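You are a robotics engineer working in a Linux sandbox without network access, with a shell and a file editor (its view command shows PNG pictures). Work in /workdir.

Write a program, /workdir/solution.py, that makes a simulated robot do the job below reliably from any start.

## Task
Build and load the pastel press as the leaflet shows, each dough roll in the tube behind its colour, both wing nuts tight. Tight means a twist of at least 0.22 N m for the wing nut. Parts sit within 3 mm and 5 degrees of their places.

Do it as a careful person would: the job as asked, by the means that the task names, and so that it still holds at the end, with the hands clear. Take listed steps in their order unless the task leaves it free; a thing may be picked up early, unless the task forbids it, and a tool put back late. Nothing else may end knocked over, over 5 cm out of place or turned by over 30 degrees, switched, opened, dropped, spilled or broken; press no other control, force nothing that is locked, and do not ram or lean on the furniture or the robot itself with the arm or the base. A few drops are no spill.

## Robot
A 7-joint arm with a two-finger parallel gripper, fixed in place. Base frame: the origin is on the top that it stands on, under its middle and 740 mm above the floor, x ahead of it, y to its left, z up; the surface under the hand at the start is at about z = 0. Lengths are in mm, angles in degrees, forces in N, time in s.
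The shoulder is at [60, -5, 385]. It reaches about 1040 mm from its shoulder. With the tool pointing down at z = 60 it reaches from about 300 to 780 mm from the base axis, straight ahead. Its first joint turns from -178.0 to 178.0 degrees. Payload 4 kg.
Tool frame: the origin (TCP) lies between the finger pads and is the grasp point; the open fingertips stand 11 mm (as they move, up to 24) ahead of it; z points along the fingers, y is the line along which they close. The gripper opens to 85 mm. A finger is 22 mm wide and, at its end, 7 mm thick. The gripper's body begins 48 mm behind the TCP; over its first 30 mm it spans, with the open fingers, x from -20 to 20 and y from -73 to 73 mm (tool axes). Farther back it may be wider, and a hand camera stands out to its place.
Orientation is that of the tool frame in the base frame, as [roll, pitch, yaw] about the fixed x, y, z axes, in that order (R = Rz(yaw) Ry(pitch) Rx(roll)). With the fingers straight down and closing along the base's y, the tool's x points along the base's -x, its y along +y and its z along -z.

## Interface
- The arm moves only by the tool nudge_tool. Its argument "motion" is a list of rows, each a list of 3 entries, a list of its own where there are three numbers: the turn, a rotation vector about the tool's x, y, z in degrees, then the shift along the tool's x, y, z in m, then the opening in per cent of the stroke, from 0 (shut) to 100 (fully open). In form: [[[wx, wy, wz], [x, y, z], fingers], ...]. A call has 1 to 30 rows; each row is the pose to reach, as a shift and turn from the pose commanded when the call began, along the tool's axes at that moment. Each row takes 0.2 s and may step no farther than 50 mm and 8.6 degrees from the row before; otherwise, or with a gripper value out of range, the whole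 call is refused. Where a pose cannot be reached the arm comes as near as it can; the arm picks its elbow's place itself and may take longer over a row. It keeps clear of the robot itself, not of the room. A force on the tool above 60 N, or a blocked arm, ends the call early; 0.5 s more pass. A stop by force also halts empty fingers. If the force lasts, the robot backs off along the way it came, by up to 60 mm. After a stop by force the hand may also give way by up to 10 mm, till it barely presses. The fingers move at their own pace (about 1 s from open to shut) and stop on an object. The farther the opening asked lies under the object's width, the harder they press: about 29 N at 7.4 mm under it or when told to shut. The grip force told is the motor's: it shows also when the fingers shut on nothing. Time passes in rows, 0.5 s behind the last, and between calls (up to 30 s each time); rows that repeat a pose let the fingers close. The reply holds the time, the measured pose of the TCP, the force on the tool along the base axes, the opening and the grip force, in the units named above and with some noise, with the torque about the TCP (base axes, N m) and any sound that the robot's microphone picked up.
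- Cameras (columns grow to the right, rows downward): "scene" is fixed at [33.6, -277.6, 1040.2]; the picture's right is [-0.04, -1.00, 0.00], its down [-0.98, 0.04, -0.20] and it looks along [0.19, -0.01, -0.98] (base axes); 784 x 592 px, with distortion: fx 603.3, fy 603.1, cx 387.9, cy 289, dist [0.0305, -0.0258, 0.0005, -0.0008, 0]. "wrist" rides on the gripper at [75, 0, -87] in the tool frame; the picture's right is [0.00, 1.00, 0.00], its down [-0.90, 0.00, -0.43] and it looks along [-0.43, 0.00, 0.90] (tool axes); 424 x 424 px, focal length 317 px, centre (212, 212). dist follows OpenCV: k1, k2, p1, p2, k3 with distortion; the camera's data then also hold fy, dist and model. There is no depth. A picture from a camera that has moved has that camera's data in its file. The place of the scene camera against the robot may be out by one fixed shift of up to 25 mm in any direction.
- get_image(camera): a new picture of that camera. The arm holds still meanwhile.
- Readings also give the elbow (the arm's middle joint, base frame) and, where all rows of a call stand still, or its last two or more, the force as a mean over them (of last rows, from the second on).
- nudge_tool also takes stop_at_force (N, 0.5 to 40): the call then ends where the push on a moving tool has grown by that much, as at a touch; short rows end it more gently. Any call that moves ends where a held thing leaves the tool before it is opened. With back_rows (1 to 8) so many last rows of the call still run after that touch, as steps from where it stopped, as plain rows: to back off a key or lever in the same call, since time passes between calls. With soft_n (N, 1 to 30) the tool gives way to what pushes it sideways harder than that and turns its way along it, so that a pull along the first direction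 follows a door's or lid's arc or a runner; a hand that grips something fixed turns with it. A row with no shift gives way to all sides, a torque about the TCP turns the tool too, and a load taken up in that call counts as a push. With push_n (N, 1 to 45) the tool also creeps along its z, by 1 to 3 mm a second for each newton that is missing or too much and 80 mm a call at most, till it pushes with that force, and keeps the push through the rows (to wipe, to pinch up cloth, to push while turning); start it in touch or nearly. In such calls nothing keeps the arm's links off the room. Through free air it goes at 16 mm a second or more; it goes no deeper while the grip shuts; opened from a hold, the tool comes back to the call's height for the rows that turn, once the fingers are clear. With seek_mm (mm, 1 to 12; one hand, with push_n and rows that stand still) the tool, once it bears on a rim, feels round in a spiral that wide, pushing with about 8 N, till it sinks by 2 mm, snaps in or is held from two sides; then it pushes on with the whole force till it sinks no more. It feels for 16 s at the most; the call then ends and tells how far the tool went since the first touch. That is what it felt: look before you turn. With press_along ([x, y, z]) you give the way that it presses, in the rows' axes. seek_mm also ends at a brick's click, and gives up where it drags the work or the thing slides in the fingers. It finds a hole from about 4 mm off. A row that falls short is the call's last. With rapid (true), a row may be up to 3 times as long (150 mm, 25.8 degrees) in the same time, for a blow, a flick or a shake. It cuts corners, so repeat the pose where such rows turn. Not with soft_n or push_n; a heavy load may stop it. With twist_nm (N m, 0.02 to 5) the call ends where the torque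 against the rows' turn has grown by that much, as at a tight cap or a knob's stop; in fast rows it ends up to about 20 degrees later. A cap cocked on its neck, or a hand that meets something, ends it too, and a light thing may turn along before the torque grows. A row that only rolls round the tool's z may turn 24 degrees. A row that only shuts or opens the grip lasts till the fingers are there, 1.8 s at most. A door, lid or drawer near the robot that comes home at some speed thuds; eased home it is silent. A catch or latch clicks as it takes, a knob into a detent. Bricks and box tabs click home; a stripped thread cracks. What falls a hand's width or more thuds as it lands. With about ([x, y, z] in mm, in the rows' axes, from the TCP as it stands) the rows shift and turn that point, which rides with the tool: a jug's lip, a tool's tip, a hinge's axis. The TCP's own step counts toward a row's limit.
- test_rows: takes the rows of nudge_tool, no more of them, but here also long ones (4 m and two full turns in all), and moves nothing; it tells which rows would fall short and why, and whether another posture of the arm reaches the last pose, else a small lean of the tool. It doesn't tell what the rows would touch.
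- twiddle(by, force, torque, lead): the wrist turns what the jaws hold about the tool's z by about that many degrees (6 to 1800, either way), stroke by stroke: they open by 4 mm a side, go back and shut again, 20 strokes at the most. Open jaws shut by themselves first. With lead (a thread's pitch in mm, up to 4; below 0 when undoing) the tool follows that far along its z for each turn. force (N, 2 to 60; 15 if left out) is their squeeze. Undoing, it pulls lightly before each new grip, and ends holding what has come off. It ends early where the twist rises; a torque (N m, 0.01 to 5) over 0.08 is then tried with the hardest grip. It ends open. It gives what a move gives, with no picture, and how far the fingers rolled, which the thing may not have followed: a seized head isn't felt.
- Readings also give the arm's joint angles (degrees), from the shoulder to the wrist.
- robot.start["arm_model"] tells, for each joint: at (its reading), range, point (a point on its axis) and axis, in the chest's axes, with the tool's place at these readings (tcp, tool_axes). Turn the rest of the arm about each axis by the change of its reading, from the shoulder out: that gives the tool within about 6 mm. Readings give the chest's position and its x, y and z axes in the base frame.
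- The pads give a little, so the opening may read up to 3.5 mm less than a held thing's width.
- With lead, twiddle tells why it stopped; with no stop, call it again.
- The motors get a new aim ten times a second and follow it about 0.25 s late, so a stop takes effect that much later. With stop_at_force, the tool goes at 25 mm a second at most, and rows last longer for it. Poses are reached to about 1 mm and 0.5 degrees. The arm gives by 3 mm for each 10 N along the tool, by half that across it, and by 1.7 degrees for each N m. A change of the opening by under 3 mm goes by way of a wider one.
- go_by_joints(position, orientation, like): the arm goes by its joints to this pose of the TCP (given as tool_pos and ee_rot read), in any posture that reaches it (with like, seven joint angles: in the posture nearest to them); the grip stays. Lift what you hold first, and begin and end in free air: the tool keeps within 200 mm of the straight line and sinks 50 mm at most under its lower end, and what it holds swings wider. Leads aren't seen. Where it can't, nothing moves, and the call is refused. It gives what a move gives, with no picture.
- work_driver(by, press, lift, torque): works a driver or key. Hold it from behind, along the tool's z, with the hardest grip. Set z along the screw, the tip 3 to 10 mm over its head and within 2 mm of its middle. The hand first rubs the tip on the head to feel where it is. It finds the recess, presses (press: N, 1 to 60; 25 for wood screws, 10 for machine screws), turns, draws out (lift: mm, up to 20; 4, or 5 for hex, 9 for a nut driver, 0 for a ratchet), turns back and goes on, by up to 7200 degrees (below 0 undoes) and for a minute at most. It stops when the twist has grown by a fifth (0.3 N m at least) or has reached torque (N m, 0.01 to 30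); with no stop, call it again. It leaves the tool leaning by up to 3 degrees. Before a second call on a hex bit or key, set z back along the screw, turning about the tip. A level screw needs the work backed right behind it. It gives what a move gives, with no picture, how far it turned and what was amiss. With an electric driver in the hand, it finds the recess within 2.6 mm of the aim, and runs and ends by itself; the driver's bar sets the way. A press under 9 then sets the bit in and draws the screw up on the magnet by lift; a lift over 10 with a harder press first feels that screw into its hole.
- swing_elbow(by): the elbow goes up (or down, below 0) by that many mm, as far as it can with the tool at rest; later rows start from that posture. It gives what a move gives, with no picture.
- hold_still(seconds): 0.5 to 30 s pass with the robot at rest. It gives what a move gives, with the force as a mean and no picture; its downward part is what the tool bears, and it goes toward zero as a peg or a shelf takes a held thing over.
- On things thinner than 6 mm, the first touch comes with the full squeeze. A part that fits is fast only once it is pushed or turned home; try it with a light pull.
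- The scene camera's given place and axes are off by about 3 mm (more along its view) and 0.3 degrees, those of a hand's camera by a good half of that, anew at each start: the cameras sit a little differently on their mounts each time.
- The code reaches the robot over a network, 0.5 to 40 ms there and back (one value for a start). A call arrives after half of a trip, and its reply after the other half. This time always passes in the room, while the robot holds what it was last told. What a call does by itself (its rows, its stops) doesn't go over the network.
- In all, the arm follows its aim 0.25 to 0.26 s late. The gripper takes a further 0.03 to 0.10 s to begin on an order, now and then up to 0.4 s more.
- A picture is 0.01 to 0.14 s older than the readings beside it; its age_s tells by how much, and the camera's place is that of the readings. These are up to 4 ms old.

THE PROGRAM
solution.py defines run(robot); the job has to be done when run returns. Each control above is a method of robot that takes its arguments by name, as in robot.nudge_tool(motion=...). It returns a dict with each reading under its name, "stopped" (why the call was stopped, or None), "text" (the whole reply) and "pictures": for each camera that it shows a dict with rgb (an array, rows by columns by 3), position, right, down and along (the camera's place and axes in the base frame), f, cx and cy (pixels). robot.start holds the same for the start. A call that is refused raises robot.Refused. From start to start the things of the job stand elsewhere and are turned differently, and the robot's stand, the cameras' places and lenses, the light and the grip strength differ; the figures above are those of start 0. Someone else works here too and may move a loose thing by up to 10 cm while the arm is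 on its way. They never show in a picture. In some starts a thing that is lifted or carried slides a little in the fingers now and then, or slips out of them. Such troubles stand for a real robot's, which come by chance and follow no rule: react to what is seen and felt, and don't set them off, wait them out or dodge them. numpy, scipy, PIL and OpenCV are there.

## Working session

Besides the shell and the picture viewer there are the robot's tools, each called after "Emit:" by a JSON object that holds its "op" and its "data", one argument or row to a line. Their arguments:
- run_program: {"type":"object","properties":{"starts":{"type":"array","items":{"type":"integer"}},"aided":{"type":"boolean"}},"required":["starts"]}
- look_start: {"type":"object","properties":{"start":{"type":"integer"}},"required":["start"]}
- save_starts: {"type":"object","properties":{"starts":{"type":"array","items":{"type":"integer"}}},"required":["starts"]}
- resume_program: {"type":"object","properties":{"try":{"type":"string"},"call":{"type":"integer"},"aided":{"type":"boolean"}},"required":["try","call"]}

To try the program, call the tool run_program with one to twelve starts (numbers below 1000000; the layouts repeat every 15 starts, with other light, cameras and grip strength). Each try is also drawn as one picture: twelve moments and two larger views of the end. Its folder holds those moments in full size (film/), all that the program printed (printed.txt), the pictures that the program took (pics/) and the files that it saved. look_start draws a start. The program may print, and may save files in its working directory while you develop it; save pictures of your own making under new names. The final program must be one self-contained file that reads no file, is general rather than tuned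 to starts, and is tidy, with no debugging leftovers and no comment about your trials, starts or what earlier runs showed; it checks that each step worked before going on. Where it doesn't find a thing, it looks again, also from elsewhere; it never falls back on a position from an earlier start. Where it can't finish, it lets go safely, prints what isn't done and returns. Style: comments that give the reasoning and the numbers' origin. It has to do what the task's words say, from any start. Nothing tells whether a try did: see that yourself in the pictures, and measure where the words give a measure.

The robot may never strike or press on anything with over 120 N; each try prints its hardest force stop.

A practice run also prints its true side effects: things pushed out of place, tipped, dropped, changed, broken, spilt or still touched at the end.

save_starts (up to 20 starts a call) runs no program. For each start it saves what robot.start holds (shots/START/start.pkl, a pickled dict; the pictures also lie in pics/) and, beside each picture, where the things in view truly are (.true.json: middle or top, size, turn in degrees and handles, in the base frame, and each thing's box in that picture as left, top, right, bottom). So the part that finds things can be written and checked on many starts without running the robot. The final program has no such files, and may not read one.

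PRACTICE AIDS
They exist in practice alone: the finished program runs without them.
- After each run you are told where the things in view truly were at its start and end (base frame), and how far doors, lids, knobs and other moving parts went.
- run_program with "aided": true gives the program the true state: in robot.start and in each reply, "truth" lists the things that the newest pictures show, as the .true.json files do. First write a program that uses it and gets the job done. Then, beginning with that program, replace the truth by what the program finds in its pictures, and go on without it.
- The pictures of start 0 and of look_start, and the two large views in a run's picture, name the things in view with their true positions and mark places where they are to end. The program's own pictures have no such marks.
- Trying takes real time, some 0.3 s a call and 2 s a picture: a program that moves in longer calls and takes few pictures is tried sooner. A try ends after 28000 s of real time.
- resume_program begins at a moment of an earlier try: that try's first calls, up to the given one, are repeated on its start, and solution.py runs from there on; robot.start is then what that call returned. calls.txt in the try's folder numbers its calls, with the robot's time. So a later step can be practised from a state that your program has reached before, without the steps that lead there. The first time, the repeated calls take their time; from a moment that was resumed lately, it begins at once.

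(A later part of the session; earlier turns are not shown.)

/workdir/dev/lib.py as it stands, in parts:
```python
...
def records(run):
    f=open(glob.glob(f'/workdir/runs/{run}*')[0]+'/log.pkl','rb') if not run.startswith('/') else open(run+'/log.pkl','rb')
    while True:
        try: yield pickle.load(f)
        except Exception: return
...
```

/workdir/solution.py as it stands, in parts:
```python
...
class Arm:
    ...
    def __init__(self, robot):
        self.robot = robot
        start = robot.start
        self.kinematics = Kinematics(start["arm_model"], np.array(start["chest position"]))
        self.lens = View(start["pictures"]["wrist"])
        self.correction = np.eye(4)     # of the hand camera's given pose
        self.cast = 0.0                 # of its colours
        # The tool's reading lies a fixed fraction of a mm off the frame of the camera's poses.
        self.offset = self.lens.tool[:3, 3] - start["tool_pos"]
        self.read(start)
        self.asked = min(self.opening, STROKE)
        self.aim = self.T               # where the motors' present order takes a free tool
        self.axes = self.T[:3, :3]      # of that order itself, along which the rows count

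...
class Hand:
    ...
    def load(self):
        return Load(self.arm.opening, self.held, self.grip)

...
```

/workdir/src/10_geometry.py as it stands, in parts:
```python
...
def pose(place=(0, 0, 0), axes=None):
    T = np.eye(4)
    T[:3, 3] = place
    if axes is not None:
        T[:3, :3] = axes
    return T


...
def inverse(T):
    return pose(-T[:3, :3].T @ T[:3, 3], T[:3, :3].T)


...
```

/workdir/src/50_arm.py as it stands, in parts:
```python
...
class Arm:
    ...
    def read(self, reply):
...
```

Emit:
{"op": "run_program", "data": {
  "starts": [8,9,2,4],
  "aided": true
}}

```text
start 8: the program ran to its end; ended at 94 s after 24 calls; force stops 0; side effects: pp slab is still touched; picture: runs/013_start8/film.png
truly, at the start (base frame, mm): pastel press base middle [520.0, -91.0, 74.0], turned -77.0 degrees; plaster slab middle [700.0, -182.0, 16.0], turned 180.0 degrees; mould block middle [705.0, -262.0, 19.0], turned 180.0 degrees; pressure bar middle [700.0, -332.0, 16.0], turned 180.0 degrees; mould tube middle [273.0, -300.0, 36.0], turned 180.0 degrees; yellow dough roll middle [169.0, -184.0, 27.0], turned 180.0 degrees; ram middle [308.0, -261.0, 28.0], turned -15.0 degrees; mould tube middle [221.0, -300.0, 36.0], turned 180.0 degrees; blue dough roll middle [273.0, -184.0, 27.0], turned 180.0 degrees; ram middle [261.0, -391.0, 20.0], turned 42.0 degrees; mould tube middle [169.0, -300.0, 36.0], turned 180.0 degrees; brown dough roll middle [117.0, -184.0, 27.0], turned 180.0 degrees; ram middle [73.0, -249.0, 28.0], turned -130.0 degrees; mould tube middle [117.0, -300.0, 36.0], turned 180.0 degrees; white dough roll middle [221.0, -184.0, 27.0], turned 180.0 degrees; ram middle [309.0, -348.0, 28.0], turned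 48.0 degrees
truly, at the end (base frame, mm): pastel press base middle [520.0, -91.0, 74.0], turned -77.0 degrees; plaster slab middle [744.0, -203.0, 16.0], turned -180.0 degrees; mould block middle [705.0, -262.0, 19.0], turned 180.0 degrees; pressure bar middle [700.0, -332.0, 16.0], turned 180.0 degrees; mould tube middle [273.0, -300.0, 36.0], turned 180.0 degrees; yellow dough roll middle [169.0, -184.0, 27.0], turned 180.0 degrees; ram middle [308.0, -261.0, 28.0], turned -15.0 degrees; mould tube middle [221.0, -300.0, 36.0], turned 180.0 degrees; ram middle [261.0, -391.0, 20.0], turned 42.0 degrees; mould tube middle [169.0, -300.0, 36.0], turned 180.0 degrees; brown dough roll middle [117.0, -184.0, 27.0], turned 180.0 degrees; ram middle [73.0, -249.0, 28.0], turned -130.0 degrees; mould tube middle [117.0, -300.0, 36.0], turned 180.0 degrees; ram middle [309.0, -348.0, 28.0], turned 48.0 degrees; wing nut middle [372.0, -325.0, 20.0], turned 151.0 degrees; press board middle [450.0, -262.0, 9.0], turned 180.0 degrees
e "solution.py", line 1997, in run
    Job(robot).do()
    ~~~~~~~~~~~~~^^
  File "solution.py", line 1982, in do
    self.put(SLAB, None, Seat(base, shift(0, 0, PLATE_TOP), 4))
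    ~~~~~~~~^^^^^^^^^^^^^^^^^^^^^^^^^^^^^^^^^^^^^^^^^^^^^^^^^^^
  File "solution.py", line 1938, in put
    thing = self.fetch(model, colour, seat)
  File "solution.py", line 1932, in fetch
    self.pick(thing, grip)
    ~~~~~~~~~^^^^^^^^^^^^^
  File "solution.py", line 1847, in pick
    raise Trouble(f"the hand met something on its way to the {thing}")
<run_path>.Trouble: the hand met something on its way to the slab

start 9: the program ran to its end; ended at 906 s after 395 calls; force stops 0; side effects: none; picture: runs/013_start9/film.png
truly, at the start (base frame, mm): pastel press base middle [217.0, 450.0, 78.0], turned -90.0 degrees; plaster slab middle [182.0, 700.0, 16.0], turned -90.0 degrees; mould block middle [262.0, 705.0, 19.0], turned -90.0 degrees; pressure bar middle [332.0, 700.0, 16.0], turned -90.0 degrees; mould tube middle [300.0, 273.0, 36.0], turned -90.0 degrees; yellow dough roll middle [184.0, 169.0, 27.0], turned -90.0 degrees; ram middle [360.0, 252.0, 28.0], turned 84.0 degrees; mould tube middle [300.0, 221.0, 36.0], turned -90.0 degrees; blue dough roll middle [184.0, 273.0, 27.0], turned -90.0 degrees; ram middle [22.0, 405.0, 20.0], turned -129.0 degrees; mould tube middle [300.0, 169.0, 36.0], turned -90.0 degrees; brown dough roll middle [184.0, 117.0, 27.0], turned -90.0 degrees; ram middle [95.0, 525.0, 20.0], turned 166.0 degrees; mould tube middle [300.0, 117.0, 36.0], turned -90.0 degrees; white dough roll middle [184.0, 221.0, 27.0], turned -90.0 degrees; ram middle [342.0, 49.0, 10.0], turned -131.0 degrees
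truly, at the end (base frame, mm): pastel press base middle [217.0, 450.0, 78.0], turned -90.0 degrees; plaster slab middle [218.0, 451.0, 34.0], turned -90.0 degrees; mould block middle [218.0, 450.0, 53.0], turned -90.0 degrees; pressure bar middle [217.0, 451.0, 128.0], turned 90.0 degrees; mould tube middle [218.0, 468.0, 69.0], turned 122.0 degrees; ram middle [218.0, 432.0, 100.0], turned -127.0 degrees; mould tube middle [217.0, 432.0, 69.0], turned 90.0 degrees; ram middle [218.0, 468.0, 100.0], turned 66.0 degrees; mould tube middle [217.0, 504.0, 69.0], turned -140.0 degrees; ram middle [218.0, 504.0, 100.0], turned -60.0 degrees; mould tube middle [217.0, 396.0, 69.0], turned -1.0 degrees; wing nut middle [115.0, 513.0, 9.0], turned 88.0 degrees; wing nut middle [335.0, 416.0, 20.0], turned -11.0 degrees; press board middle [262.0, 450.0, 9.0], turned -90.0 degrees; press leaflet middle [520.0, 418.0, 133.0], turned -95.0 degrees
^^^^^^^^^^^^^^^^^^^^^^^^^^^^^^^^^^^^^^^^^^^^^^^^^^^^^^^^^^^^^^^^^^^^^^^^^^^^^^^^^^^^^^^^^^^^^^^^^^^^^^^^^^
  File "solution.py", line 741, in call
    self.read(self.robot.nudge_tool(motion=rows, **options))
              ~~~~~~~~~~~~~~~~~~~~~^^^^^^^^^^^^^^^^^^^^^^^^
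  File "solution.py", line 2040, in g
    try: rep=f(**kw)
             ~^^^^^^
    return self._answer()
           ~~~~~~~~~~~~^^
Refused: row 1 steps farther than a row can; nothing moved

start 2: the program ran to its end; ended at 110 s after 28 calls; force stops 0; side effects: none; picture: runs/013_start2/film.png
truly, at the start (base frame, mm): pastel press base middle [401.0, -94.0, 78.0], turned -45.0 degrees; plaster slab middle [199.0, 58.0, 16.0], turned -45.0 degrees; mould block middle [252.0, 118.0, 19.0], turned -45.0 degrees; pressure bar middle [279.0, 232.0, 16.0], turned 132.0 degrees; mould tube middle [585.0, -161.0, 36.0], turned -45.0 degrees; yellow dough roll middle [576.0, -316.0, 27.0], turned -45.0 degrees; ram middle [299.0, -259.0, 20.0], turned 112.0 degrees; mould tube middle [622.0, -197.0, 36.0], turned -45.0 degrees; blue dough roll middle [503.0, -243.0, 27.0], turned -45.0 degrees; ram middle [504.0, -42.0, 28.0], turned -77.0 degrees; mould tube middle [658.0, -234.0, 36.0], turned -45.0 degrees; brown dough roll middle [613.0, -353.0, 27.0], turned -45.0 degrees; ram middle [266.0, -186.0, 20.0], turned 82.0 degrees; mould tube middle [695.0, -271.0, 36.0], turned -45.0 degrees; white dough roll middle [540.0, -279.0, 27.0], turned -45.0 degrees; ram middle [555.0, -136.0, 28.0], turned -150.0 degrees
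truly, at the end (base frame, mm): pastel press base middle [401.0, -94.0, 78.0], turned -45.0 degrees; plaster slab middle [385.0, -202.0, 25.0], turned -77.0 degrees; mould block middle [252.0, 118.0, 19.0], turned -45.0 degrees; pressure bar middle [279.0, 232.0, 16.0], turned 132.0 degrees; mould tube middle [585.0, -161.0, 36.0], turned -45.0 degrees; yellow dough roll middle [576.0, -316.0, 27.0], turned -45.0 degrees; ram middle [299.0, -259.0, 20.0], turned 112.0 degrees; mould tube middle [622.0, -197.0, 36.0], turned -45.0 degrees; blue dough roll middle [503.0, -243.0, 27.0], turned -45.0 degrees; ram middle [504.0, -42.0, 28.0], turned -77.0 degrees; mould tube middle [658.0, -234.0, 36.0], turned -45.0 degrees; brown dough roll middle [613.0, -353.0, 27.0], turned -45.0 degrees; ram middle [266.0, -186.0, 20.0], turned 82.0 degrees; mould tube middle [695.0, -271.0, 36.0], turned -45.0 degrees; white dough roll middle [540.0, -279.0, 27.0], turned -45.0 degrees; ram middle [555.0, -136.0, 28.0], turned -150.0 degrees
 4))
    ~~~~~~~~^^^^^^^^^^^^^^^^^^^^^^^^^^^^^^^^^^^^^^^^^^^^^^^^^^^
  File "solution.py", line 1938, in put
    thing = self.fetch(model, colour, seat)
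  File "solution.py", line 1935, in fetch
    self.set_down(stop)
    ~~~~~~~~~~~~~^^^^^^
  File "solution.py", line 1915, in set_down
    hand.travel(stop.raised(LIFT) @ stop.T @ twin @ hand.grip)
    ~~~~~~~~~~~^^^^^^^^^^^^^^^^^^^^^^^^^^^^^^^^^^^^^^^^^^^^^^^
  File "solution.py", line 1277, in travel
    raise Trouble(arm.stopped)
<run_path>.Trouble: stopped in row 20: the held thing left the tool; the commanded pose is now the measured one

start 4: the program ran to its end; ended at 821 s after 363 calls; force stops 0; side effects: none; picture: runs/013_start4/film.png
truly, at the start (base frame, mm): pastel press base middle [181.0, -276.0, 77.0], turned -177.0 degrees; plaster slab middle [200.0, -92.0, 16.0], turned -91.0 degrees; mould block middle [280.0, -88.0, 19.0], turned -91.0 degrees; pressure bar middle [376.0, -14.0, 16.0], turned -87.0 degrees; mould tube middle [314.0, -520.0, 36.0], turned -91.0 degrees; yellow dough roll middle [197.0, -623.0, 27.0], turned -91.0 degrees; ram middle [325.0, -293.0, 28.0], turned 28.0 degrees; mould tube middle [313.0, -572.0, 36.0], turned -91.0 degrees; blue dough roll middle [198.0, -519.0, 27.0], turned -91.0 degrees; ram middle [117.0, -409.0, 20.0], turned 8.0 degrees; mould tube middle [313.0, -624.0, 36.0], turned -91.0 degrees; brown dough roll middle [196.0, -675.0, 27.0], turned -91.0 degrees; ram middle [40.0, -707.0, 20.0], turned -119.0 degrees; mould tube middle [312.0, -676.0, 36.0], turned -91.0 degrees; white dough roll middle [197.0, -571.0, 27.0], turned -91.0 degrees; ram middle [340.0, -462.0, 28.0], turned -138.0 degrees
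truly, at the end (base frame, mm): pastel press base middle [180.0, -276.0, 77.0], turned -178.0 degrees; plaster slab middle [181.0, -275.0, 32.0], turned -178.0 degrees; mould block middle [182.0, -275.0, 51.0], turned 3.0 degrees; pressure bar middle [179.0, -275.0, 126.0], turned -178.0 degrees; mould tube middle [236.0, -273.0, 69.0], turned 92.0 degrees; mould tube middle [200.0, -275.0, 68.0], turned -86.0 degrees; mould tube middle [164.0, -276.0, 67.0], turned -178.0 degrees; mould tube middle [127.0, -278.0, 67.0], turned 122.0 degrees; wing nut middle [271.0, -272.0, 156.0], turned 24.0 degrees; wing nut middle [342.0, -394.0, 20.0], turned -71.0 degrees; press board middle [278.0, -343.0, 9.0], turned -91.0 degrees; press leaflet middle [534.0, -400.0, 133.0], turned -97.0 degrees
^^^^^^^^^^^^^^^^^^^^^^^^^^^^^^^^^^^^^^^^^^^^^^^^^^^^^^^^^^^^^^^^^^^^^^^^^^^^^^^^^^^^^^^^^^^^^^^^^^^^^^^^^^
  File "solution.py", line 741, in call
    self.read(self.robot.nudge_tool(motion=rows, **options))
              ~~~~~~~~~~~~~~~~~~~~~^^^^^^^^^^^^^^^^^^^^^^^^
  File "solution.py", line 2040, in g
    try: rep=f(**kw)
             ~^^^^^^
    return self._answer()
           ~~~~~~~~~~~~^^
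Refused: row 1 steps farther than a row can; nothing moved
```

```bash
cd /workdir; for s in 8 2; do grep -vE "found|^ |File|^$" runs/013_start$s/notes.txt | cut -c1-200; done; grep -E "in hand|seek|down|check|mount|nut|turned|opened|END" runs/013_start9/notes.txt | grep -v found| cut -c1-170 | sed 's/  */ /g'; tail -3 runs/013_start9/log.txt | cut -c1-600
```

```text
15 t52 straighten [-57.3  55.8 -56.2  79.9  27.8  65.2 -30.1] True
19 t61 mount [0.46 0.05 1.89] [ 0.14 -0.22 -0.17] base [521.46 -94.34   5.14] yaw -76.66 tilt [-0.69  2.33]
19 t61 mount [ 0.54 -0.02  2.09] [ 0.14 -0.23 -0.17] base [521.46 -94.38   4.98] yaw -76.66 tilt [-0.69  2.33]
19 t61 -- slab 25.93 True [[-0.14  0.   -0.99]
22 t90 hover slab 0.90 [ 0.06 -0.02 -0.47  0.04  0.04 -0.03] T[-0.2  0.3  0.5] t0
24 t94 feel 11: the force on the tool changed b [-2.04 -0.26  4.65] [ 0.95 -0.39 -3.36]
24 t94 Traceback (most recent call last):
<run_path>.Trouble: the hand met something on its way to the slab
24 t94 END real 197 cpu 64
17 t59 mount [-0.14  0.85  2.79] [ 0.1   0.03 -0.06] base [401.59 -93.89   8.27] yaw -45.01 tilt [-0.04 -0.04]
17 t59 mount [-0.17  0.8   2.86] [ 0.09  0.03 -0.06] base [401.58 -93.89   8.23] yaw -45.01 tilt [-0.03 -0.04]
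17 t59 -- slab 79.94 False [[-0.28 -0.1  -0.96]
20 t90 hover slab 0.91 [ 0.31  0.07 -0.82  0.01 -0.02  0.02] T[-1.2  0.2  1.1] t0
23 t96 at grip [ 0.16  0.61  0.06  0.23 -0.1   0.13]
24 t98 closed 50.80 [-0.22 -0.18  0.42]
25 t100 lifted 50.80 [-0.35  0.   -1.13] [-0.08 -0.06  0.  ]
25 t100 straighten [-17.2  49.5 -18.4 141.2  47.2  10.3  89.3] True
28 t110 travel short stopped in row 20: the held thing left the tool; the commanded pose is now the measured one [-21.8  23.8  27.  123.5 -35.8  34.8  77.2]
28 t110 Traceback (most recent call last):
<run_path>.Trouble: stopped in row 20: the held thing left the tool; the commanded pose is now the measured one
28 t110 END real 220 cpu 70
17 t64 mount [-0.19 -0.82 -0.99] [ 0.04 -0.1 0.33] base [217.07 450.41 8.19] yaw -89.97 tilt [-0.04 -0.18]
17 t64 mount [-0.19 -0.83 -0.97] [ 0.04 -0.1 0.33] base [217.07 450.41 8.19] yaw -89.97 tilt [-0.04 -0.18]
44 t139 in hand [0.53 0.82] [-0.74 1.24 0.57 -0.12 -0.1 0.09] [-0.91 0.1 6.98 0.13 0.14 0.02] 0.9390926 T[-0.1 0.3 -6.2] t0
47 t146 down [-0.76 0.39 -0.83 0.16 -0.06 -0.1 ] [ 0.6 -0.2 0.2]
51 t150 check slab [-0.73 0.75 0.34 -0. 0.01 0.09] 0.90 T[0.9 0.6 0.4] t0
61 t171 in hand [0.8 0.81] [-0.27 0.25 0.1 0. -0.2 0.14] [-0.4 0.24 0.21 0.03 -0.24 0.16] 0.6523543 T[ 0. -0.1 -0.1] t0
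67 t189 down [-0.19 -0.18 0.72 -0.05 -0.15 -0.06] [ 0. 0. -0.7]
71 t194 check block [-0.22 -0.17 0.09 -0.01 0.03 -0.03] 0.85 T[-0.2 -0.4 0.3] t0
81 t220 in hand [0.54 0.57] [ 0. 0.1 0.03 -0.1 -0.26 0. ] [ 0.05 0.18 -0.06 -0.54 -0.57 0. ] 0.933363 T[-0.5 -0. -0.1] t0
86 t230 down [-0.46 0.6 0.58 0.34 0.01 0.02] [ 0.1 0.1 -0.4]
90 t235 check tube [-0.56 0.49 0.1 -0. -0. -0. ] 0.74 T[0.8 1.1 1.3] t0
101 t262 in hand [0.57 0.59] [-0.35 0.27 -0.2 -0.03 -0.52 0. ] [-0.03 0.18 -0.62 -0.11 -1.04 0. ] 0.91437495 T[-0.6 0.8 0.2] t0
106 t272 down [ 0.3 -0.17 1.13 0.11 0.09 0.24] [ 0.4 -1. -0.1]
112 t281 check tube [ 0.9 -0.91 0.09 0. 0. 0. ] 0.76 T[0.6 1.3 0.8] t0
123 t308 in hand [0.61 0.6 ] [-0.03 0.2 -0.18 0. -0.27 0. ] [-0.02 0.24 -0.02 -0.4 -0.66 -0. ] 0.9221496 T[ 0.3 0.2 -0.2] t0
128 t319 down [ 0.07 0.59 1.31 -0.18 0.13 -0.07] [-0.1 -0.1 -0.3]
134 t330 check tube [ 0.98 0.51 0.09 -0. 0.01 -0. ] 0.77 T[-0.3 -0.4 0.8] t0
148 t355 in hand [0.5 0.53] [-0.38 0.14 -0.21 -0.06 -0.25 -0. ] [-0.3 0.36 -0.8 -0.04 -0.17 -0. ] 0.9161713 T[-0. -0.3 0.9] t1
152 t380 seek None [ 3.11 1.85 0.43 -0.3 0.19 1.1 ]
154 t382 down [ 1.83 0.73 0.14 -0.01 -0.31 -0.6 ] [-0.2 -0.6 -0.3]
160 t393 check tube [ 0.22 0.77 0.1 -0. 0. 0. ] 0.72 T[ 0.1 -0.6 1.8] t0
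174 t422 in hand [0.42 0.35] [-0.14 -0.04 -0.09 0.06 -0.04 -0.01] [ 0.09 -0.18 -1.56 0.59 5.77 -0.15] 0.6988347 T[-1. 0.9 0.6] t0
178 t431 down [ 0.17 0.04 33.16 -0.08 -0.04 -0.1 ] [ 0.22 -0.55 -0.6 ]
182 t438 check yellow roll [ 0. 0. 0. -0. 0. -0.] 0.00 T[-0.1 -0.1 0.4] t0
192 t461 in hand [0.34 0.54] [-0.49 0.29 -0.22 -0.11 -0.26 -0. ] [-0.04 0.26 0.91 -0.47 -2.85 -0.03] 0.87202495 T[-0.6 -0.7 -0.4] t0
196 t470 down [-0.67 0.45 32.92 -0.24 0.05 -0.06] [-0.19 -0.18 -0.2 ]
200 t476 check blue roll [ 0. 0. 0. 0. -0. -0.] 0.00 T[-0. -0.4 0.4] t0
211 t502 in hand [0.46 0.6 ] [-0.27 0.08 -0.23 0.04 0.06 -0.01] [-0.11 -0.08 -0.04 0.4 -5.28 -0.12] 0.8948227 T[0.4 2. 0.2] t1
215 t511 down [ 0.3 0.04 32.98 0.04 -0.04 0.3 ] [ 0.05 -0.19 0.19]
219 t519 check brown roll [ 0. 0. 0. -0. -0. -0.] 0.00 T[-0.2 -0.6 -0.3] t0
233 t556 in hand [0.44 0.53] [-0.24 -0.07 -0.02 0.14 -0.35 0.02] [-0.05 -0.01 0.04 0.46 -1.46 0.09] 0.55066466 T[-0.2 0.6 -0.3] t1
237 t566 down [ 0.52 -0.77 33.01 -0.36 -0.24 0.1 ] [ 0.15 0.43 -0.38]
243 t576 check white roll [ 0. 0. 0. -0. 0. -0.] 0.00 T[-0.7 0.3 0.7] t0
254 t603 in hand [0.54 0.55] [ 0.13 0.41 0.39 -0.13 -0.08 0. ] [-0.19 0.48 0.96 -0.1 -0.19 -0. ] 0.8110873 T[-0.5 0.3 0.6] t0
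259 t614 down [-0.8 0.23 -0.02 0.06 0.38 -0.12] [-0.3 -0.4 1.4]
265 t622 check ram [-0.03 0.01 0.01 -0. -0. -0. ] 0.75 T[-0.5 -0.4 0.6] t0
276 t649 in hand [0.58 0.57] [ 0.25 -0.04 0.35 0.09 -0.12 -0. ] [-0.1 0.1 0.9 0.36 -0.21 0. ] 0.86969924 T[ 0.2 0.2 -0.1] t0
281 t659 down [ 0.26 0.09 -0.36 0.09 0.22 -0.13] [-0.1 -0.2 0.4]
285 t664 check ram [ 0.55 -0.18 -0. 0. 0. 0. ] 0.73 T[0.1 1. 0.2] t0
297 t692 in hand [0.56 0.54] [ 0.12 0.1 0.46 -0.03 -0.08 -0. ] [-0.19 0.18 0.9 -0.44 0.54 0. ] 0.9090006 T[-0.5 1.8 0.5] t1
302 t703 down [-0.34 -0.2 -0.03 -0.12 0.13 0.03] [-0.9 -1. 0.6]
308 t713 check ram [ 0.62 0.06 0.01 -0. 0. -0. ] 0.74 T[-0.8 -1.2 0.1] t0
321 t746 in hand [0.54 0.7 ] [-0.2 0.18 0.03 -0.04 -0.01 -0.02] [-0.36 0.28 1.42 -0.07 -1.4 0.05] 0.81224716 T[0.7 0.4 0.8] t0
323 t751 set down [-0.44 -0.3 -1.87 -0.07 0.29 0.08] [-0.2 -0.2 0.5]
340 t788 in hand [0.55 0.6 ] [-0.46 0.07 -0.13 -0.07 -0.07 -0. ] [-0.17 0.24 0.99 0.17 -1.48 0. ] 0.8299297 T[-0.5 1. 0.8] t0
345 t799 down [-0.4 0.44 -0.15 -0.02 -0.03 -0.06] [0.3 0.2 0.6]
349 t804 check ram [-1.89 0.41 -0.02 -0. -0.01 0. ] 0.78 T[0.3 0.9 1.3] t0
365 t840 in hand [0.66 0.64] [-0.03 0.24 0.3 0. 0.21 0.35] [-0.19 0.59 -1.27 -0.06 -3.3 -0.26] 0.8346508 T[-0.1 -0.2 1.1] t0
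370 t852 down [ 0.51 0. 0.32 0.1 0.02 -0.12] [ 0.4 0.8 -1.8]
376 t861 check bar [ 0.32 -0.39 0.03 -0.02 -0. 0.47] 0.78 T[-0.8 2.3 2.7] t0
376 t861 -- wing nut 18.43 True [[ 0. 0. -1. ]
379 t866 hover wing nut 0.67 [ 0.4 -0.02 -0.02 0.01 -0. -0.03] T?
386 t881 in hand [0.46 0.51] [-0.13 -0.1 0.13 -0.02 -0.03 -0.11] [-0.38 0.06 -0.06 0.03 2.43 -0.6 ] 0.13255632 T?
388 t886 nut 0 [ 0.46 0.07 18.71 -0.09 -0.06 0.06] [0.4 0.2 1.7] [0.03 0. 0.01] [ 63.9 48.8 -18.2 78.8 16.9 55.4 82. ] 21.80
389 t892 turned None [ 0.87 0.22 -0.1 -0.47 -0.47 -179.8 ] [-0.58 -0.16 3.57] [ 0.05 0.02 -0.02] 21.80
390 t893 opened [ 0.85 0.14 1.4 -0.16 0.31 -179.8 ] [-0.08 -0.14 0.43]
392 t898 nut 1 [ 1.01 -0.03 16.84 0.12 -0.26 0.26] [ 0.15 -0.03 -0.23] [-0.02 0. 0. ] [ 45.7 62.9 -61.2 78.4 55.9 71.1 57.1] 10.40
393 t904 turned None [ 1.55 5.02 13.39 -0.52 -1.46 -179.82] [-1.38 6.81 1.53] [0.1 0.07 0.05] 10.60
394 t906 opened [ 1.57 5.12 13.39 -0.52 -1.46 -179.62] [ 0.04 0.09 -0.11]
 self.nut(x)
 File "solution.py", line 1964, in nut
395 t906 END real 1243 cpu 151
393 nudge_tool {'push_n': 4, 'twist_nm': 0.15, 'rows': 14, 'last': [[-0.0, -0.0, 180.0], [0.0, 0.0, 0.0], 11.8]} => t: 903.6 | tool_pos: [216.2, 541.5, 160.1] | ee_rot: [-179.4, 0.1, -12.1] | contact_force: [-1.6, 6.0, 3.1] | mean force: [-1.38, 6.81, 1.53] | wrist_torque: [0.1, 0.07, 0.05] | grip_width: 10.6 | finger_force: 1.8 | joint angles: [64.4, 49.9, -17.1, 79.6, 16.4, 52.4, -97.8]
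394 nudge_tool {'rows': 2, 'last': [[0, 0, 0], [0, 0, 0], 68.2]} => t: 905.5 | tool_pos: [216.2, 541.6, 160.1] | ee_rot: [-179.4, 0.1, -12.3] | contact_force: [0.6, -0.5, -1.2] | mean force: [0.04, 0.09, -0.11] | wrist_torque: [0.04, -0.01, -0.02] | grip_width: 58.2 | finger_force: 0.1 | joint angles: [64.5, 49.8, -17.0, 79.7, 16.3, 52.2, -98.0]
395 nudge_tool REFUSED row 1 steps farther than a row can; nothing moved
```

```bash
cd /workdir && grep -E "in hand|seek|down|mount|nut|turned|opened|END" runs/013_start4/notes.txt | grep -v found| cut -c1-190 | sed 's/  */ /g' | tail -22; grep -A9 "^35[2-9] " runs/013_start4/log.txt | grep nudge | cut -c1-420 | sed 's/joint angles.*\]//'; python3 - <<'P'
import cv2,numpy as np,glob
a=sorted(glob.glob('runs/013_start9/s*_hand.jpg'))[-1]; b=sorted(glob.glob('runs/013_start4/s*_hand.jpg'))[-1]
cv2.imwrite('v/a.jpg',np.hstack([cv2.imread(f)[200:,100:750] for f in (a,b)]))
P
```

```text
250 t584 in hand [0.44 0.56] [-0.21 -0.19 0.09 0.13 -0.23 -0. ] [-0.22 0.16 0.59 0.01 -2.06 0. ] 0.8391243 T[1.2 0.4 0.5] t1
255 t595 down [ 0.21 -0.42 -0.43 -0.14 0.11 -0.08] [-0.3 0.6 1. ]
269 t622 in hand [0.53 0.64] [ 0.5 -0.14 0.56 0.16 -0.33 0. ] [-0.21 0.07 1.68 0.42 -2.16 0.02] 0.8074998 T[ 1. -0.2 0.1] t1
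274 t632 down [ 0.33 -0.41 -0.4 0.01 -0.07 0.25] [-1.3 -0.6 1.5]
292 t671 in hand [0.46 0.6 ] [ 0.17 0.14 0.33 -0.04 -0.24 -0. ] [-0.12 0.17 0.95 -0.23 -2.23 -0.01] 0.8498157 T[ 0.9 -0.1 0.8] t1
297 t682 down [ 0.33 -0.05 -1.08 -0.02 -0.16 0.06] [-0.4 -0.4 0.2]
314 t717 in hand [0.56 0.57] [-0.35 -0.19 0.19 0.03 -0.21 -0. ] [-0.25 -0.09 0.51 0.04 -1.55 -0. ] 0.7914207 T[0.3 0.3 0.5] t1
319 t728 down [ 0.45 0.21 -0.73 0.02 -0.2 0.01] [0.3 1.1 0.4]
335 t758 in hand [0.75 0.8 ] [ 0.39 0.3 0.23 -0.02 -0.41 -0.1 ] [ 0.59 0.32 -0.02 -0.04 -1.5 -0.23] 0.9521449 T[0.4 0.6 1. ] t2
340 t770 down [-0.06 -0.05 -0.49 -0.06 0.15 -0.09] [-0.6 -1. -3.6]
344 t775 -- wing nut 18.11 True [[ 0. 0. -1. ]
347 t782 hover wing nut 0.69 [ 0.17 0.13 -0.36 -0.01 0. -0.31] T[0.3 0. 0.2] t0
354 t795 in hand [0.62 0.58] [-0.73 0.2 -0.36 0.03 -0.1 0. ] [-0.2 0.24 -1.17 0.19 -0.91 0.07] 0.28455156 T[ 0.4 -0.3 0.3] t2
356 t800 nut 0 [-0.36 0.8 10.69 -0.13 0.1 -0.04] [-0.3 -0.2 0.8] [-0.01 0.01 -0.02] [-41.1 27.3 14.8 124.4 -12.7 30. 105.2] 22.10
357 t806 turned None [ 0.57 0.74 1.59 -0. -0.47 -179.9 ] [3.18 0.01 4.04] [ 0. -0.08 -0.02] 22.10
358 t808 opened [ 0.57 0.74 1.59 -0. -0.63 -179.8 ] [ 0.02 -0.17 0.34]
360 t812 nut 1 [ 0.51 2.58 7.64 -0.03 0. 0.26] [ 1.62 -2.19 -0.12] [-0.07 -0.03 -0.03] [-88.2 39.2 -51.4 122.6 48.5 42. 43.8] 21.50
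361 t818 turned None [ 3.5 2.06 0.09 1.22 0.69 179.33] [8.55 4.04 3.14] [ 0.05 -0.29 0.03] 21.20
362 t820 opened [ 4.26 2.56 0.78 1.22 0.53 179.43] [ 0.2 -0.02 0.13]
 self.nut(x)
 File "solution.py", line 1964, in nut
363 t820 END real 1153 cpu 142
352 nudge_tool {'stop_at_force': 25, 'rows': 8, 'last': [[0.0, 0.0, 0.0], [0.23, 0.09, -28.0], 16.5]} => t: 791.2 | tool_pos: [357.2, -209.7, 62.7] | ee_rot: [-179.8, 0.0, 53.4] | contact_force: [-0.5, 0.0, 0.3] | mean force: [0.08, 0.08, -0.13] | wrist_torque: [-0.02, -0.01, 0.01] | grip_width: 22.1 | finger_force: 40.8 | 
353 nudge_tool {'rows': 14, 'last': [[-1.3, 0.4, 13.5], [-100.82, -35.26, -144.59], 16.5]} => t: 794.6 | tool_pos: [267.9, -270.4, 206.7] | ee_rot: [178.8, -0.7, 39.8] | contact_force: [0.3, 0.3, -0.5] | mean force: [-0.16, -0.36, -0.61] | wrist_torque: [0.02, 0.01, -0.03] | grip_width: 22.1 | finger_force: 40.9 | 
355 nudge_tool {'rows': 5, 'last': [[1.3, -1.1, 0.0], [-0.63, 0.08, 25.37], 16.5]} => t: 797.8 | tool_pos: [268.2, -270.1, 181.4] | ee_rot: [-179.7, 0.4, 39.8] | contact_force: [0.3, -0.5, -0.2] | mean force: [-0.07, -0.34, -0.69] | wrist_torque: [0.0, -0.03, -0.02] | grip_width: 22.1 | finger_force: 40.9 | 
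356 nudge_tool {'stop_at_force': 3, 'rows': 14, 'last': [[-0.0, -0.0, -0.0], [-0.22, 0.06, 11.38], 16.5]} => t: 800.2 | tool_pos: [268.8, -271.0, 175.0] | ee_rot: [-179.7, 0.4, 39.8] | contact_force: [-0.3, -0.2, 0.8] | wrist_torque: [-0.01, 0.01, -0.02] | grip_width: 22.1 | finger_force: 40.9 |  | stopped in row 9: the force on the tool changed by as much a
357 nudge_tool {'push_n': 4, 'twist_nm': 0.15, 'rows': 14, 'last': [[-0.0, 0.0, 180.0], [0.0, 0.0, 0.0], 16.5]} => t: 805.8 | tool_pos: [269.7, -271.2, 173.4] | ee_rot: [180.0, -0.4, -140.3] | contact_force: [2.9, 1.1, 5.3] | mean force: [3.18, 0.01, 4.04] | wrist_torque: [0.0, -0.08, -0.02] | grip_width: 22.1 | finger_force: 40.9 | 
358 nudge_tool {'rows': 2, 'last': [[0, 0, 0], [0, 0, 0], 68.2]} => t: 807.6 | tool_pos: [269.7, -271.2, 173.4] | ee_rot: [-179.9, -0.4, -140.4] | contact_force: [-1.6, 0.4, 0.5] | mean force: [0.02, -0.17, 0.34] | wrist_torque: [0.01, 0.01, -0.01] | grip_width: 57.4 | finger_force: 0.0 | 
359 nudge_tool {'rows': 10, 'last': [[0.0, 0.6, 179.8], [0.58, 0.74, -0.01], 68.2]} => t: 810.6 | tool_pos: [267.8, -271.1, 171.7] | ee_rot: [-179.4, 0.5, 40.1] | contact_force: [1.8, 0.3, 0.1] | mean force: [0.07, -0.12, 0.11] | wrist_torque: [0.01, 0.01, -0.01] | grip_width: 57.4 | finger_force: 0.0 | 
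360 nudge_tool {'rows': 2, 'last': [[0, 0, 0], [0, 0, 0], 11.8]} => t: 812.4 | tool_pos: [269.3, -272.9, 172.0] | ee_rot: [-179.8, 0.5, 40.1] | contact_force: [2.7, -3.1, 0.3] | mean force: [1.62, -2.19, -0.12] | wrist_torque: [-0.07, -0.03, -0.03] | grip_width: 21.5 | finger_force: 41.8 | 
361 nudge_tool {'push_n': 4, 'twist_nm': 0.15, 'rows': 14, 'last': [[-0.0, -0.0, 180.0], [0.0, 0.0, 0.0], 11.8]} => t: 818.0 | tool_pos: [272.0, -270.4, 171.9] | ee_rot: [179.9, 0.3, -139.3] | contact_force: [8.0, 3.7, 3.1] | mean force: [8.55, 4.04, 3.14] | wrist_torque: [0.05, -0.29, 0.03] | grip_width: 21.2 | finger_force: 41.8 | 
362 nudge_tool {'rows': 2, 'last': [[0, 0, 0], [0, 0, 0], 68.2]} => t: 820.5 | tool_pos: [272.9, -270.3, 171.2] | ee_rot: [179.8, 0.3, -139.4] | contact_force: [0.7, -1.2, 0.4] | mean force: [0.2, -0.02, 0.13] | wrist_torque: [0.0, -0.02, 0.02] | grip_width: 58.6 | finger_force: 0.0 | 
363 nudge_tool REFUSED row 1 steps farther than a row can; nothing moved
```

View /workdir/v/a.jpg

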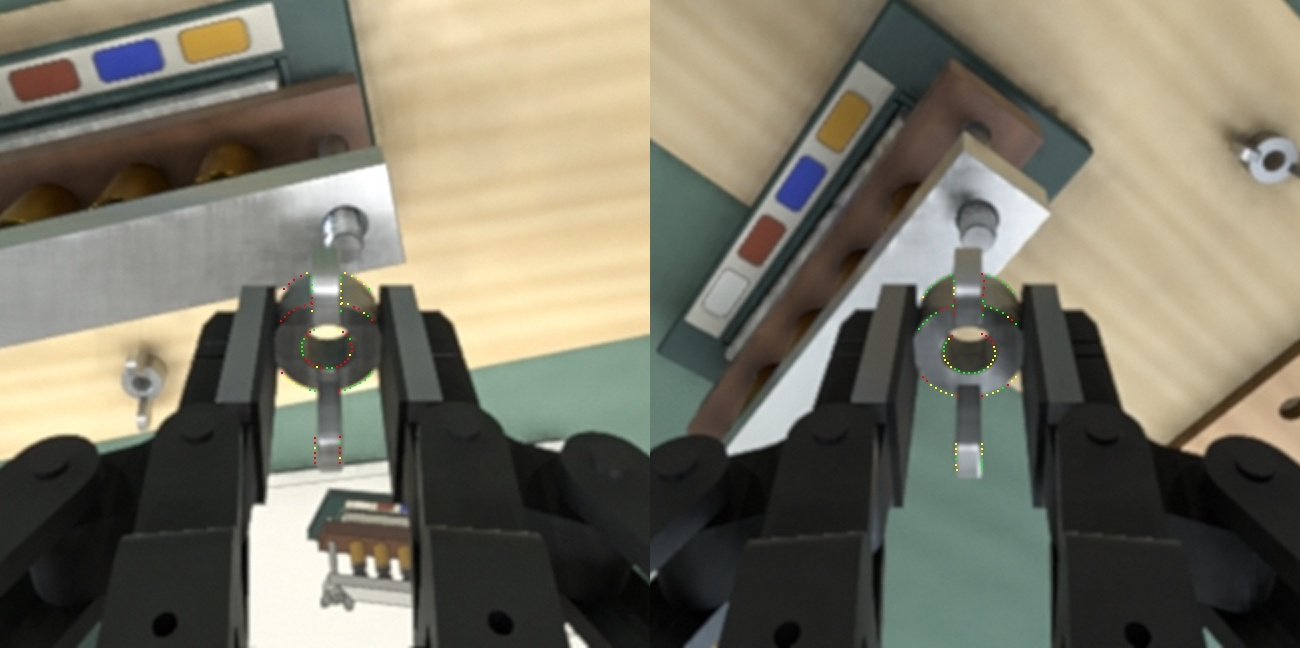

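```bash
cd /workdir && grep -E " press " runs/013_start9/notes.txt | sed 's/  */ /g' | cut -c1-120 | tail -8; grep -E "^(38[5-9]|39[0-3]) nudge" runs/013_start9/log.txt | sed -E 's/nudge_tool//; s/contact_force[^|]*\| mean/mean/; s/wrist_torque.*finger_force[^|]*\|//' | cut -c1-330; python3 - <<'P'
exec(open('/workdir/dev/lib.py').read())
last=None
for n,name,kw,rep in records('013_start4'):
    for t in rep.get('truth',[]):
        if 'base' in t['name'] and t!=last: print(n,t['centre'],t['yaw'],t['tilt'],t['foot_top_z']); last=t
P
grep -E " press " runs/013_start4/notes.txt | sed 's/  */ /g' | awk 'NR%3==1' | cut -c1-120
```

```text
285 t664 press 1 0.91 [-0.15 0.16 0.17 0.07 0.55 -0.02] [217.12 450.22 7.44] yaw -89.96 tilt [-0.04 -0.55]
297 t692 press 2 0.91 [ 0.01 0.15 -0.23 0.01 -0.09 -0.06] [217.27 450.21 7.21] yaw -90.02 tilt [-0.05 -0.46]
308 t713 press 1 0.94 [-0.33 -0.14 0.46 -0.1 -0.76 0.07] [217.13 450.54 7.67] yaw -89.95 tilt [0.05 0.3 ]
340 t788 press 2 0.86 [ 0.16 0.12 -0.23 0.04 -0.06 0.02] [217.24 450.38 7.44] yaw -89.93 tilt [0.01 0.37]
349 t804 press 1 0.91 [-0.39 -0.04 -0.19 0.01 0.78 -0.1 ] [217.21 450.77 7.25] yaw -90.04 tilt [-0. -0.41]
365 t840 press 2 0.84 [-0.12 0.06 0.4 0.21 -0.36 0.01] [217.26 450.88 7.66] yaw -90.04 tilt [-0.22 -0.03]
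376 t861 press 1 0.78 [-0.24 -0.16 0.74 -0.69 1.39 -0.16] [217.1 451.13 8.41] yaw -90.23 tilt [ 0.43 -1.36]
386 t881 press 2 0.76 [-0.68 0.01 0.37 0.7 -1.81 0.31] [217.12 451.82 8.8 ] yaw -90.02 tilt [-0.36 0.6 ]
385  {'rows': 24, 'last': [[-0.2, 1.9, -98.5], [-5.37, -113.98, -138.35], 16.5]} => t: 881.4 | tool_pos: [218.3, 535.9, 201.0] | ee_rot: [178.6, -0.9, 168.0] | mean force: [-0.22, 0.12, -0.65] |  joint angles: [62.2, 45.8, -19.3, 79.9, 15.5, 55.5, 83.4]
387  {'rows': 5, 'last': [[1.7, -1.0, -0.1], [2.28, -0.45, 30.7], 16.5]} => t: 884.6 | tool_pos: [216.5, 536.6, 175.2] | ee_rot: [-179.7, 0.3, 168.0] | mean force: [-0.84, -2.22, 8.08] |  joint angles: [64.0, 48.7, -18.1, 79.0, 16.9, 55.2, 81.9]
388  {'stop_at_force': 3, 'rows': 18, 'last': [[0.0, 0.1, 0.0], [0.35, 0.02, 14.26], 16.5]} => t: 886.0 | tool_pos: [216.6, 536.5, 175.2] | ee_rot: [-179.6, 0.2, 168.0] | contact_force: [0.4, 0.2, 1.7] |  joint angles: [63.9, 48.8, -18.2, 78.8, 16.9, 55.4, 82.0] | stopped in row 4: the force on the tool changed by as much as was
389  {'push_n': 4, 'twist_nm': 0.15, 'rows': 14, 'last': [[-0.0, 0.0, 180.0], [0.0, 0.0, 0.0], 16.5]} => t: 891.5 | tool_pos: [215.8, 536.9, 175.3] | ee_rot: [179.9, 0.1, -12.2] | mean force: [-0.58, -0.16, 3.57] |  joint angles: [87.4, 48.5, 25.3, 80.4, -22.7, 56.4, -69.2]
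390  {'rows': 2, 'last': [[0, 0, 0], [0, 0, 0], 68.2]} => t: 893.1 | tool_pos: [215.8, 536.8, 173.8] | ee_rot: [179.4, -0.1, -12.2] | mean force: [-0.08, -0.14, 0.43] |  joint angles: [87.5, 48.9, 25.4, 79.8, -22.5, 56.9, -69.5]
391  {'rows': 10, 'last': [[0.2, -0.3, 179.8], [0.85, 0.13, -0.0], 68.2]} => t: 896.5 | tool_pos: [216.7, 536.1, 173.0] | ee_rot: [-179.8, 0.3, 168.2] | mean force: [0.02, -0.13, 0.48] |  joint angles: [45.7, 63.0, -61.2, 78.4, 55.9, 71.2, 57.1]
392  {'rows': 2, 'last': [[0, 0, 0], [0, 0, 0], 11.8]} => t: 898.0 | tool_pos: [217.0, 536.2, 173.2] | ee_rot: [-179.8, 0.4, 168.2] | mean force: [0.15, -0.03, -0.23] |  joint angles: [45.7, 62.9, -61.2, 78.4, 55.9, 71.1, 57.1]
393  {'push_n': 4, 'twist_nm': 0.15, 'rows': 14, 'last': [[-0.0, -0.0, 180.0], [0.0, 0.0, 0.0], 11.8]} => t: 903.6 | tool_pos: [216.2, 541.5, 160.1] | ee_rot: [-179.4, 0.1, -12.1] | mean force: [-1.38, 6.81, 1.53] |  joint angles: [64.4, 49.9, -17.1, 79.6, 16.4, 52.4, -97.8]
0 [181.0, -276.0, 77.0] -177.0 1 [4.0, 149.0]
361 [180.0, -276.0, 77.0] -178.0 1 [4.0, 150.0]
362 [180.0, -276.0, 77.0] -178.0 1 [4.0, 149.0]
42 t130 press 1 0.89 [-0.31 -0.07 -0.22 0.07 0.7 -0.36] [ 182.25 -275.61 6.54] yaw -177.73 tilt [-1.84 -0.03]
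77 t216 press 1 0.84 [-0.06 0.13 -0.16 -0.14 0. -0.01] [ 182.15 -275.72 6.44] yaw -177.31 tilt [-1.09 -0.1 ]
109 t288 press 2 0.91 [0.02 0.09 0.02 0.01 0.1 0.09] [ 181.97 -275.87 5.7 ] yaw -177.33 tilt [-1.15 0.01]
140 t348 press 1 0.85 [ 0.03 -0.04 0.07 -0.07 -0.13 0.07] [ 181.91 -275.84 6.11] yaw -177.30 tilt [-0.79 -0.06]
173 t421 press 2 0.84 [-0.06 0.26 -0.24 0.15 0.16 0.06] [ 182.03 -275.69 5.88] yaw -177.46 tilt [-1.37 -0.06]
201 t478 press 1 0.95 [-0.04 0.25 -0.14 -0.01 -0.32 0.01] [ 181.96 -276.15 5.74] yaw -177.34 tilt [-0.79 -0. ]
232 t545 press 2 0.88 [ 0.26 -0.08 0.54 -0.01 -0.12 -0.07] [ 181.95 -275.98 6.08] yaw -177.38 tilt [-1.02 -0.18]
259 t600 press 1 0.91 [-0.08 0.05 -0.4 0.04 -0.3 -0.09] [ 181.8 -275.92 5.52] yaw -177.43 tilt [-1.05 0.02]
292 t671 press 2 0.92 [ 0.08 0.13 0.24 -0.02 -0.02 0.08] [ 181.99 -276.02 5.82] yaw -177.31 tilt [-0.86 0.01]
323 t733 press 1 0.88 [-0.11 -0.23 -0.68 0. 0.47 -0.15] [ 182.19 -275.72 5.8 ] yaw -177.49 tilt [-1.49 -0.19]
354 t795 press 2 0.77 [-0.42 -0.06 -0.11 -0.32 -1.69 -0.04] [ 182.43 -275.74 8.44] yaw -177.40 tilt [0.6 0.09]
```

```bash
cd /workdir && python3 - <<'P'
s=open('src/10_geometry.py').read()
s=s.replace("    return pose(-T[:3, :3].T @ T[:3, 3], T[:3, :3].T)\n","    return np.linalg.inv(T)\n")
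open('src/10_geometry.py','w').write(s)
import pickle
print(pickle.load(open('runs/013_start4/log.pkl','rb'))[3]['arm_model']['range'])
P
cat > dev/xnut.py <<'P'
import numpy as np
np.set_printoptions(precision=2,suppress=True,linewidth=200)
def run(robot):
    f=open('x.txt','w')
    def P(*a): print(*a,file=f,flush=True)
    def go(tag,rows,**kw):
        r=robot.nudge_tool(motion=[[[0,0,float(a)],[0,0,z/1000],o/0.85] for a,z,o in rows],**kw)
        P(tag,'t%.0f'%r['t'],r['tool_pos'],'yaw',r['ee_rot'][2],'F',r.get('mean force',r['contact_force']),'tz',r['wrist_torque'][2],'w',r['grip_width'],'j3,7',r['joint angles'][2],r['joint angles'][6],(r['stopped'] or '')[8:60],r['text'].split('\n')[-1][:80] if 'sound' in r['text'].lower() or 'hear' in r['text'].lower() else '')
        return r
    def truth():
        T=robot.get_image(camera='wrist')['truth']
        P('   ',[(t['name'][-4:],t['centre'],t['yaw'],t['tilt'],t['foot_top_z']) for t in T if t['name'][-4:] in('base',' bar') or 'nut' in t['name'] and t['centre'][2]>60])
    go('feel',[(0,k,14) for k in range(1,12)],stop_at_force=3); truth()
    for k in range(3):
        go('turn',[(a,0,14) for a in range(15,91,15)]+[(90,0,14)]*2,push_n=4,twist_nm=0.15)
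        go('pull',[(0,-0.5*k,14) for k in range(1,9)]+[(0,-4,14)]*2,stop_at_force=8); truth()
        go('back',[(0,0.5*k,14) for k in range(1,9)],stop_at_force=5)
    go('open',[(0,0,58)]*2)
    go('down',[(0,6,58)]*3)
    go('return',[(-a,0,58) for a in range(20,271,20)][:8]+[(-160,0,58)]*2)
    go('return',[(-a,0,58) for a in range(20,101,20)]+[(-100,0,58)]*2); truth()
    for k in range(22):
        go('fork',[(0,0,28)]*2)
        r=go('stroke',[(a,0,28) for a in range(15,181,15)]+[(180,0,28)]*2,twist_nm=0.1)
        if k%3==0 or r['stopped']: truth()
        if r['stopped']: break
        go('open',[(0,0,58)]*2)
        go('return',[(-a,0,58) for a in range(15,181,15)]+[(-180,0,58)]*2)
    for k in range(12):
        r=go('tight',[(a,0,28) for a in range(2,11,2)]+[(10,0,28)]*2)
        if abs(r['wrist_torque'][2])>0.4: break
    truth()
    go('open',[(0,0,58)]*2); go('up',[(0,-20,58),(0,-40,58),(0,-40,58)]); truth()
P
cp dev/xnut.py solution.py
```

```text
[[-175.0, 175.0], [-126.0, 126.0], [-175.0, 175.0], [2.0, 145.0], [-175.0, 175.0], [-117.0, 117.0], [-175.0, 175.0]]
```

Emit:
{"op": "resume_program", "data": {
  "try": "013_start4",
  "call": 355,
  "aided": true
}}

```text
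start 4: the program ran to its end; ended at 978 s after 90 calls; force stops 0; side effects: none; picture: runs/014_start4/film.png
truly, at the start (base frame, mm): pastel press base middle [181.0, -276.0, 77.0], turned -177.0 degrees; plaster slab middle [200.0, -92.0, 16.0], turned -91.0 degrees; mould block middle [280.0, -88.0, 19.0], turned -91.0 degrees; pressure bar middle [376.0, -14.0, 16.0], turned -87.0 degrees; mould tube middle [314.0, -520.0, 36.0], turned -91.0 degrees; yellow dough roll middle [197.0, -623.0, 27.0], turned -91.0 degrees; ram middle [325.0, -293.0, 28.0], turned 28.0 degrees; mould tube middle [313.0, -572.0, 36.0], turned -91.0 degrees; blue dough roll middle [198.0, -519.0, 27.0], turned -91.0 degrees; ram middle [117.0, -409.0, 20.0], turned 8.0 degrees; mould tube middle [313.0, -624.0, 36.0], turned -91.0 degrees; brown dough roll middle [196.0, -675.0, 27.0], turned -91.0 degrees; ram middle [40.0, -707.0, 20.0], turned -119.0 degrees; mould tube middle [312.0, -676.0, 36.0], turned -91.0 degrees; white dough roll middle [197.0, -571.0, 27.0], turned -91.0 degrees; ram middle [340.0, -462.0, 28.0], turned -138.0 degrees
truly, at the end (base frame, mm): pastel press base middle [179.0, -275.0, 77.0], turned -177.0 degrees; plaster slab middle [178.0, -275.0, 32.0], turned -178.0 degrees; mould block middle [180.0, -274.0, 51.0], turned 3.0 degrees; pressure bar middle [178.0, -274.0, 130.0], turned -177.0 degrees; mould tube middle [233.0, -272.0, 69.0], turned 93.0 degrees; mould tube middle [197.0, -274.0, 68.0], turned -87.0 degrees; mould tube middle [162.0, -275.0, 67.0], turned -177.0 degrees; ram middle [125.0, -277.0, 97.0], turned -161.0 degrees; mould tube middle [126.0, -277.0, 67.0], turned 122.0 degrees; ram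 middle [197.0, -274.0, 99.0], turned -150.0 degrees; wing nut middle [269.0, -271.0, 147.0], turned -96.0 degrees; wing nut middle [342.0, -393.0, 20.0], turned -71.0 degrees; press board middle [277.0, -343.0, 9.0], turned -91.0 degrees; press leaflet middle [534.0, -400.0, 133.0], turned -97.0 degrees
```

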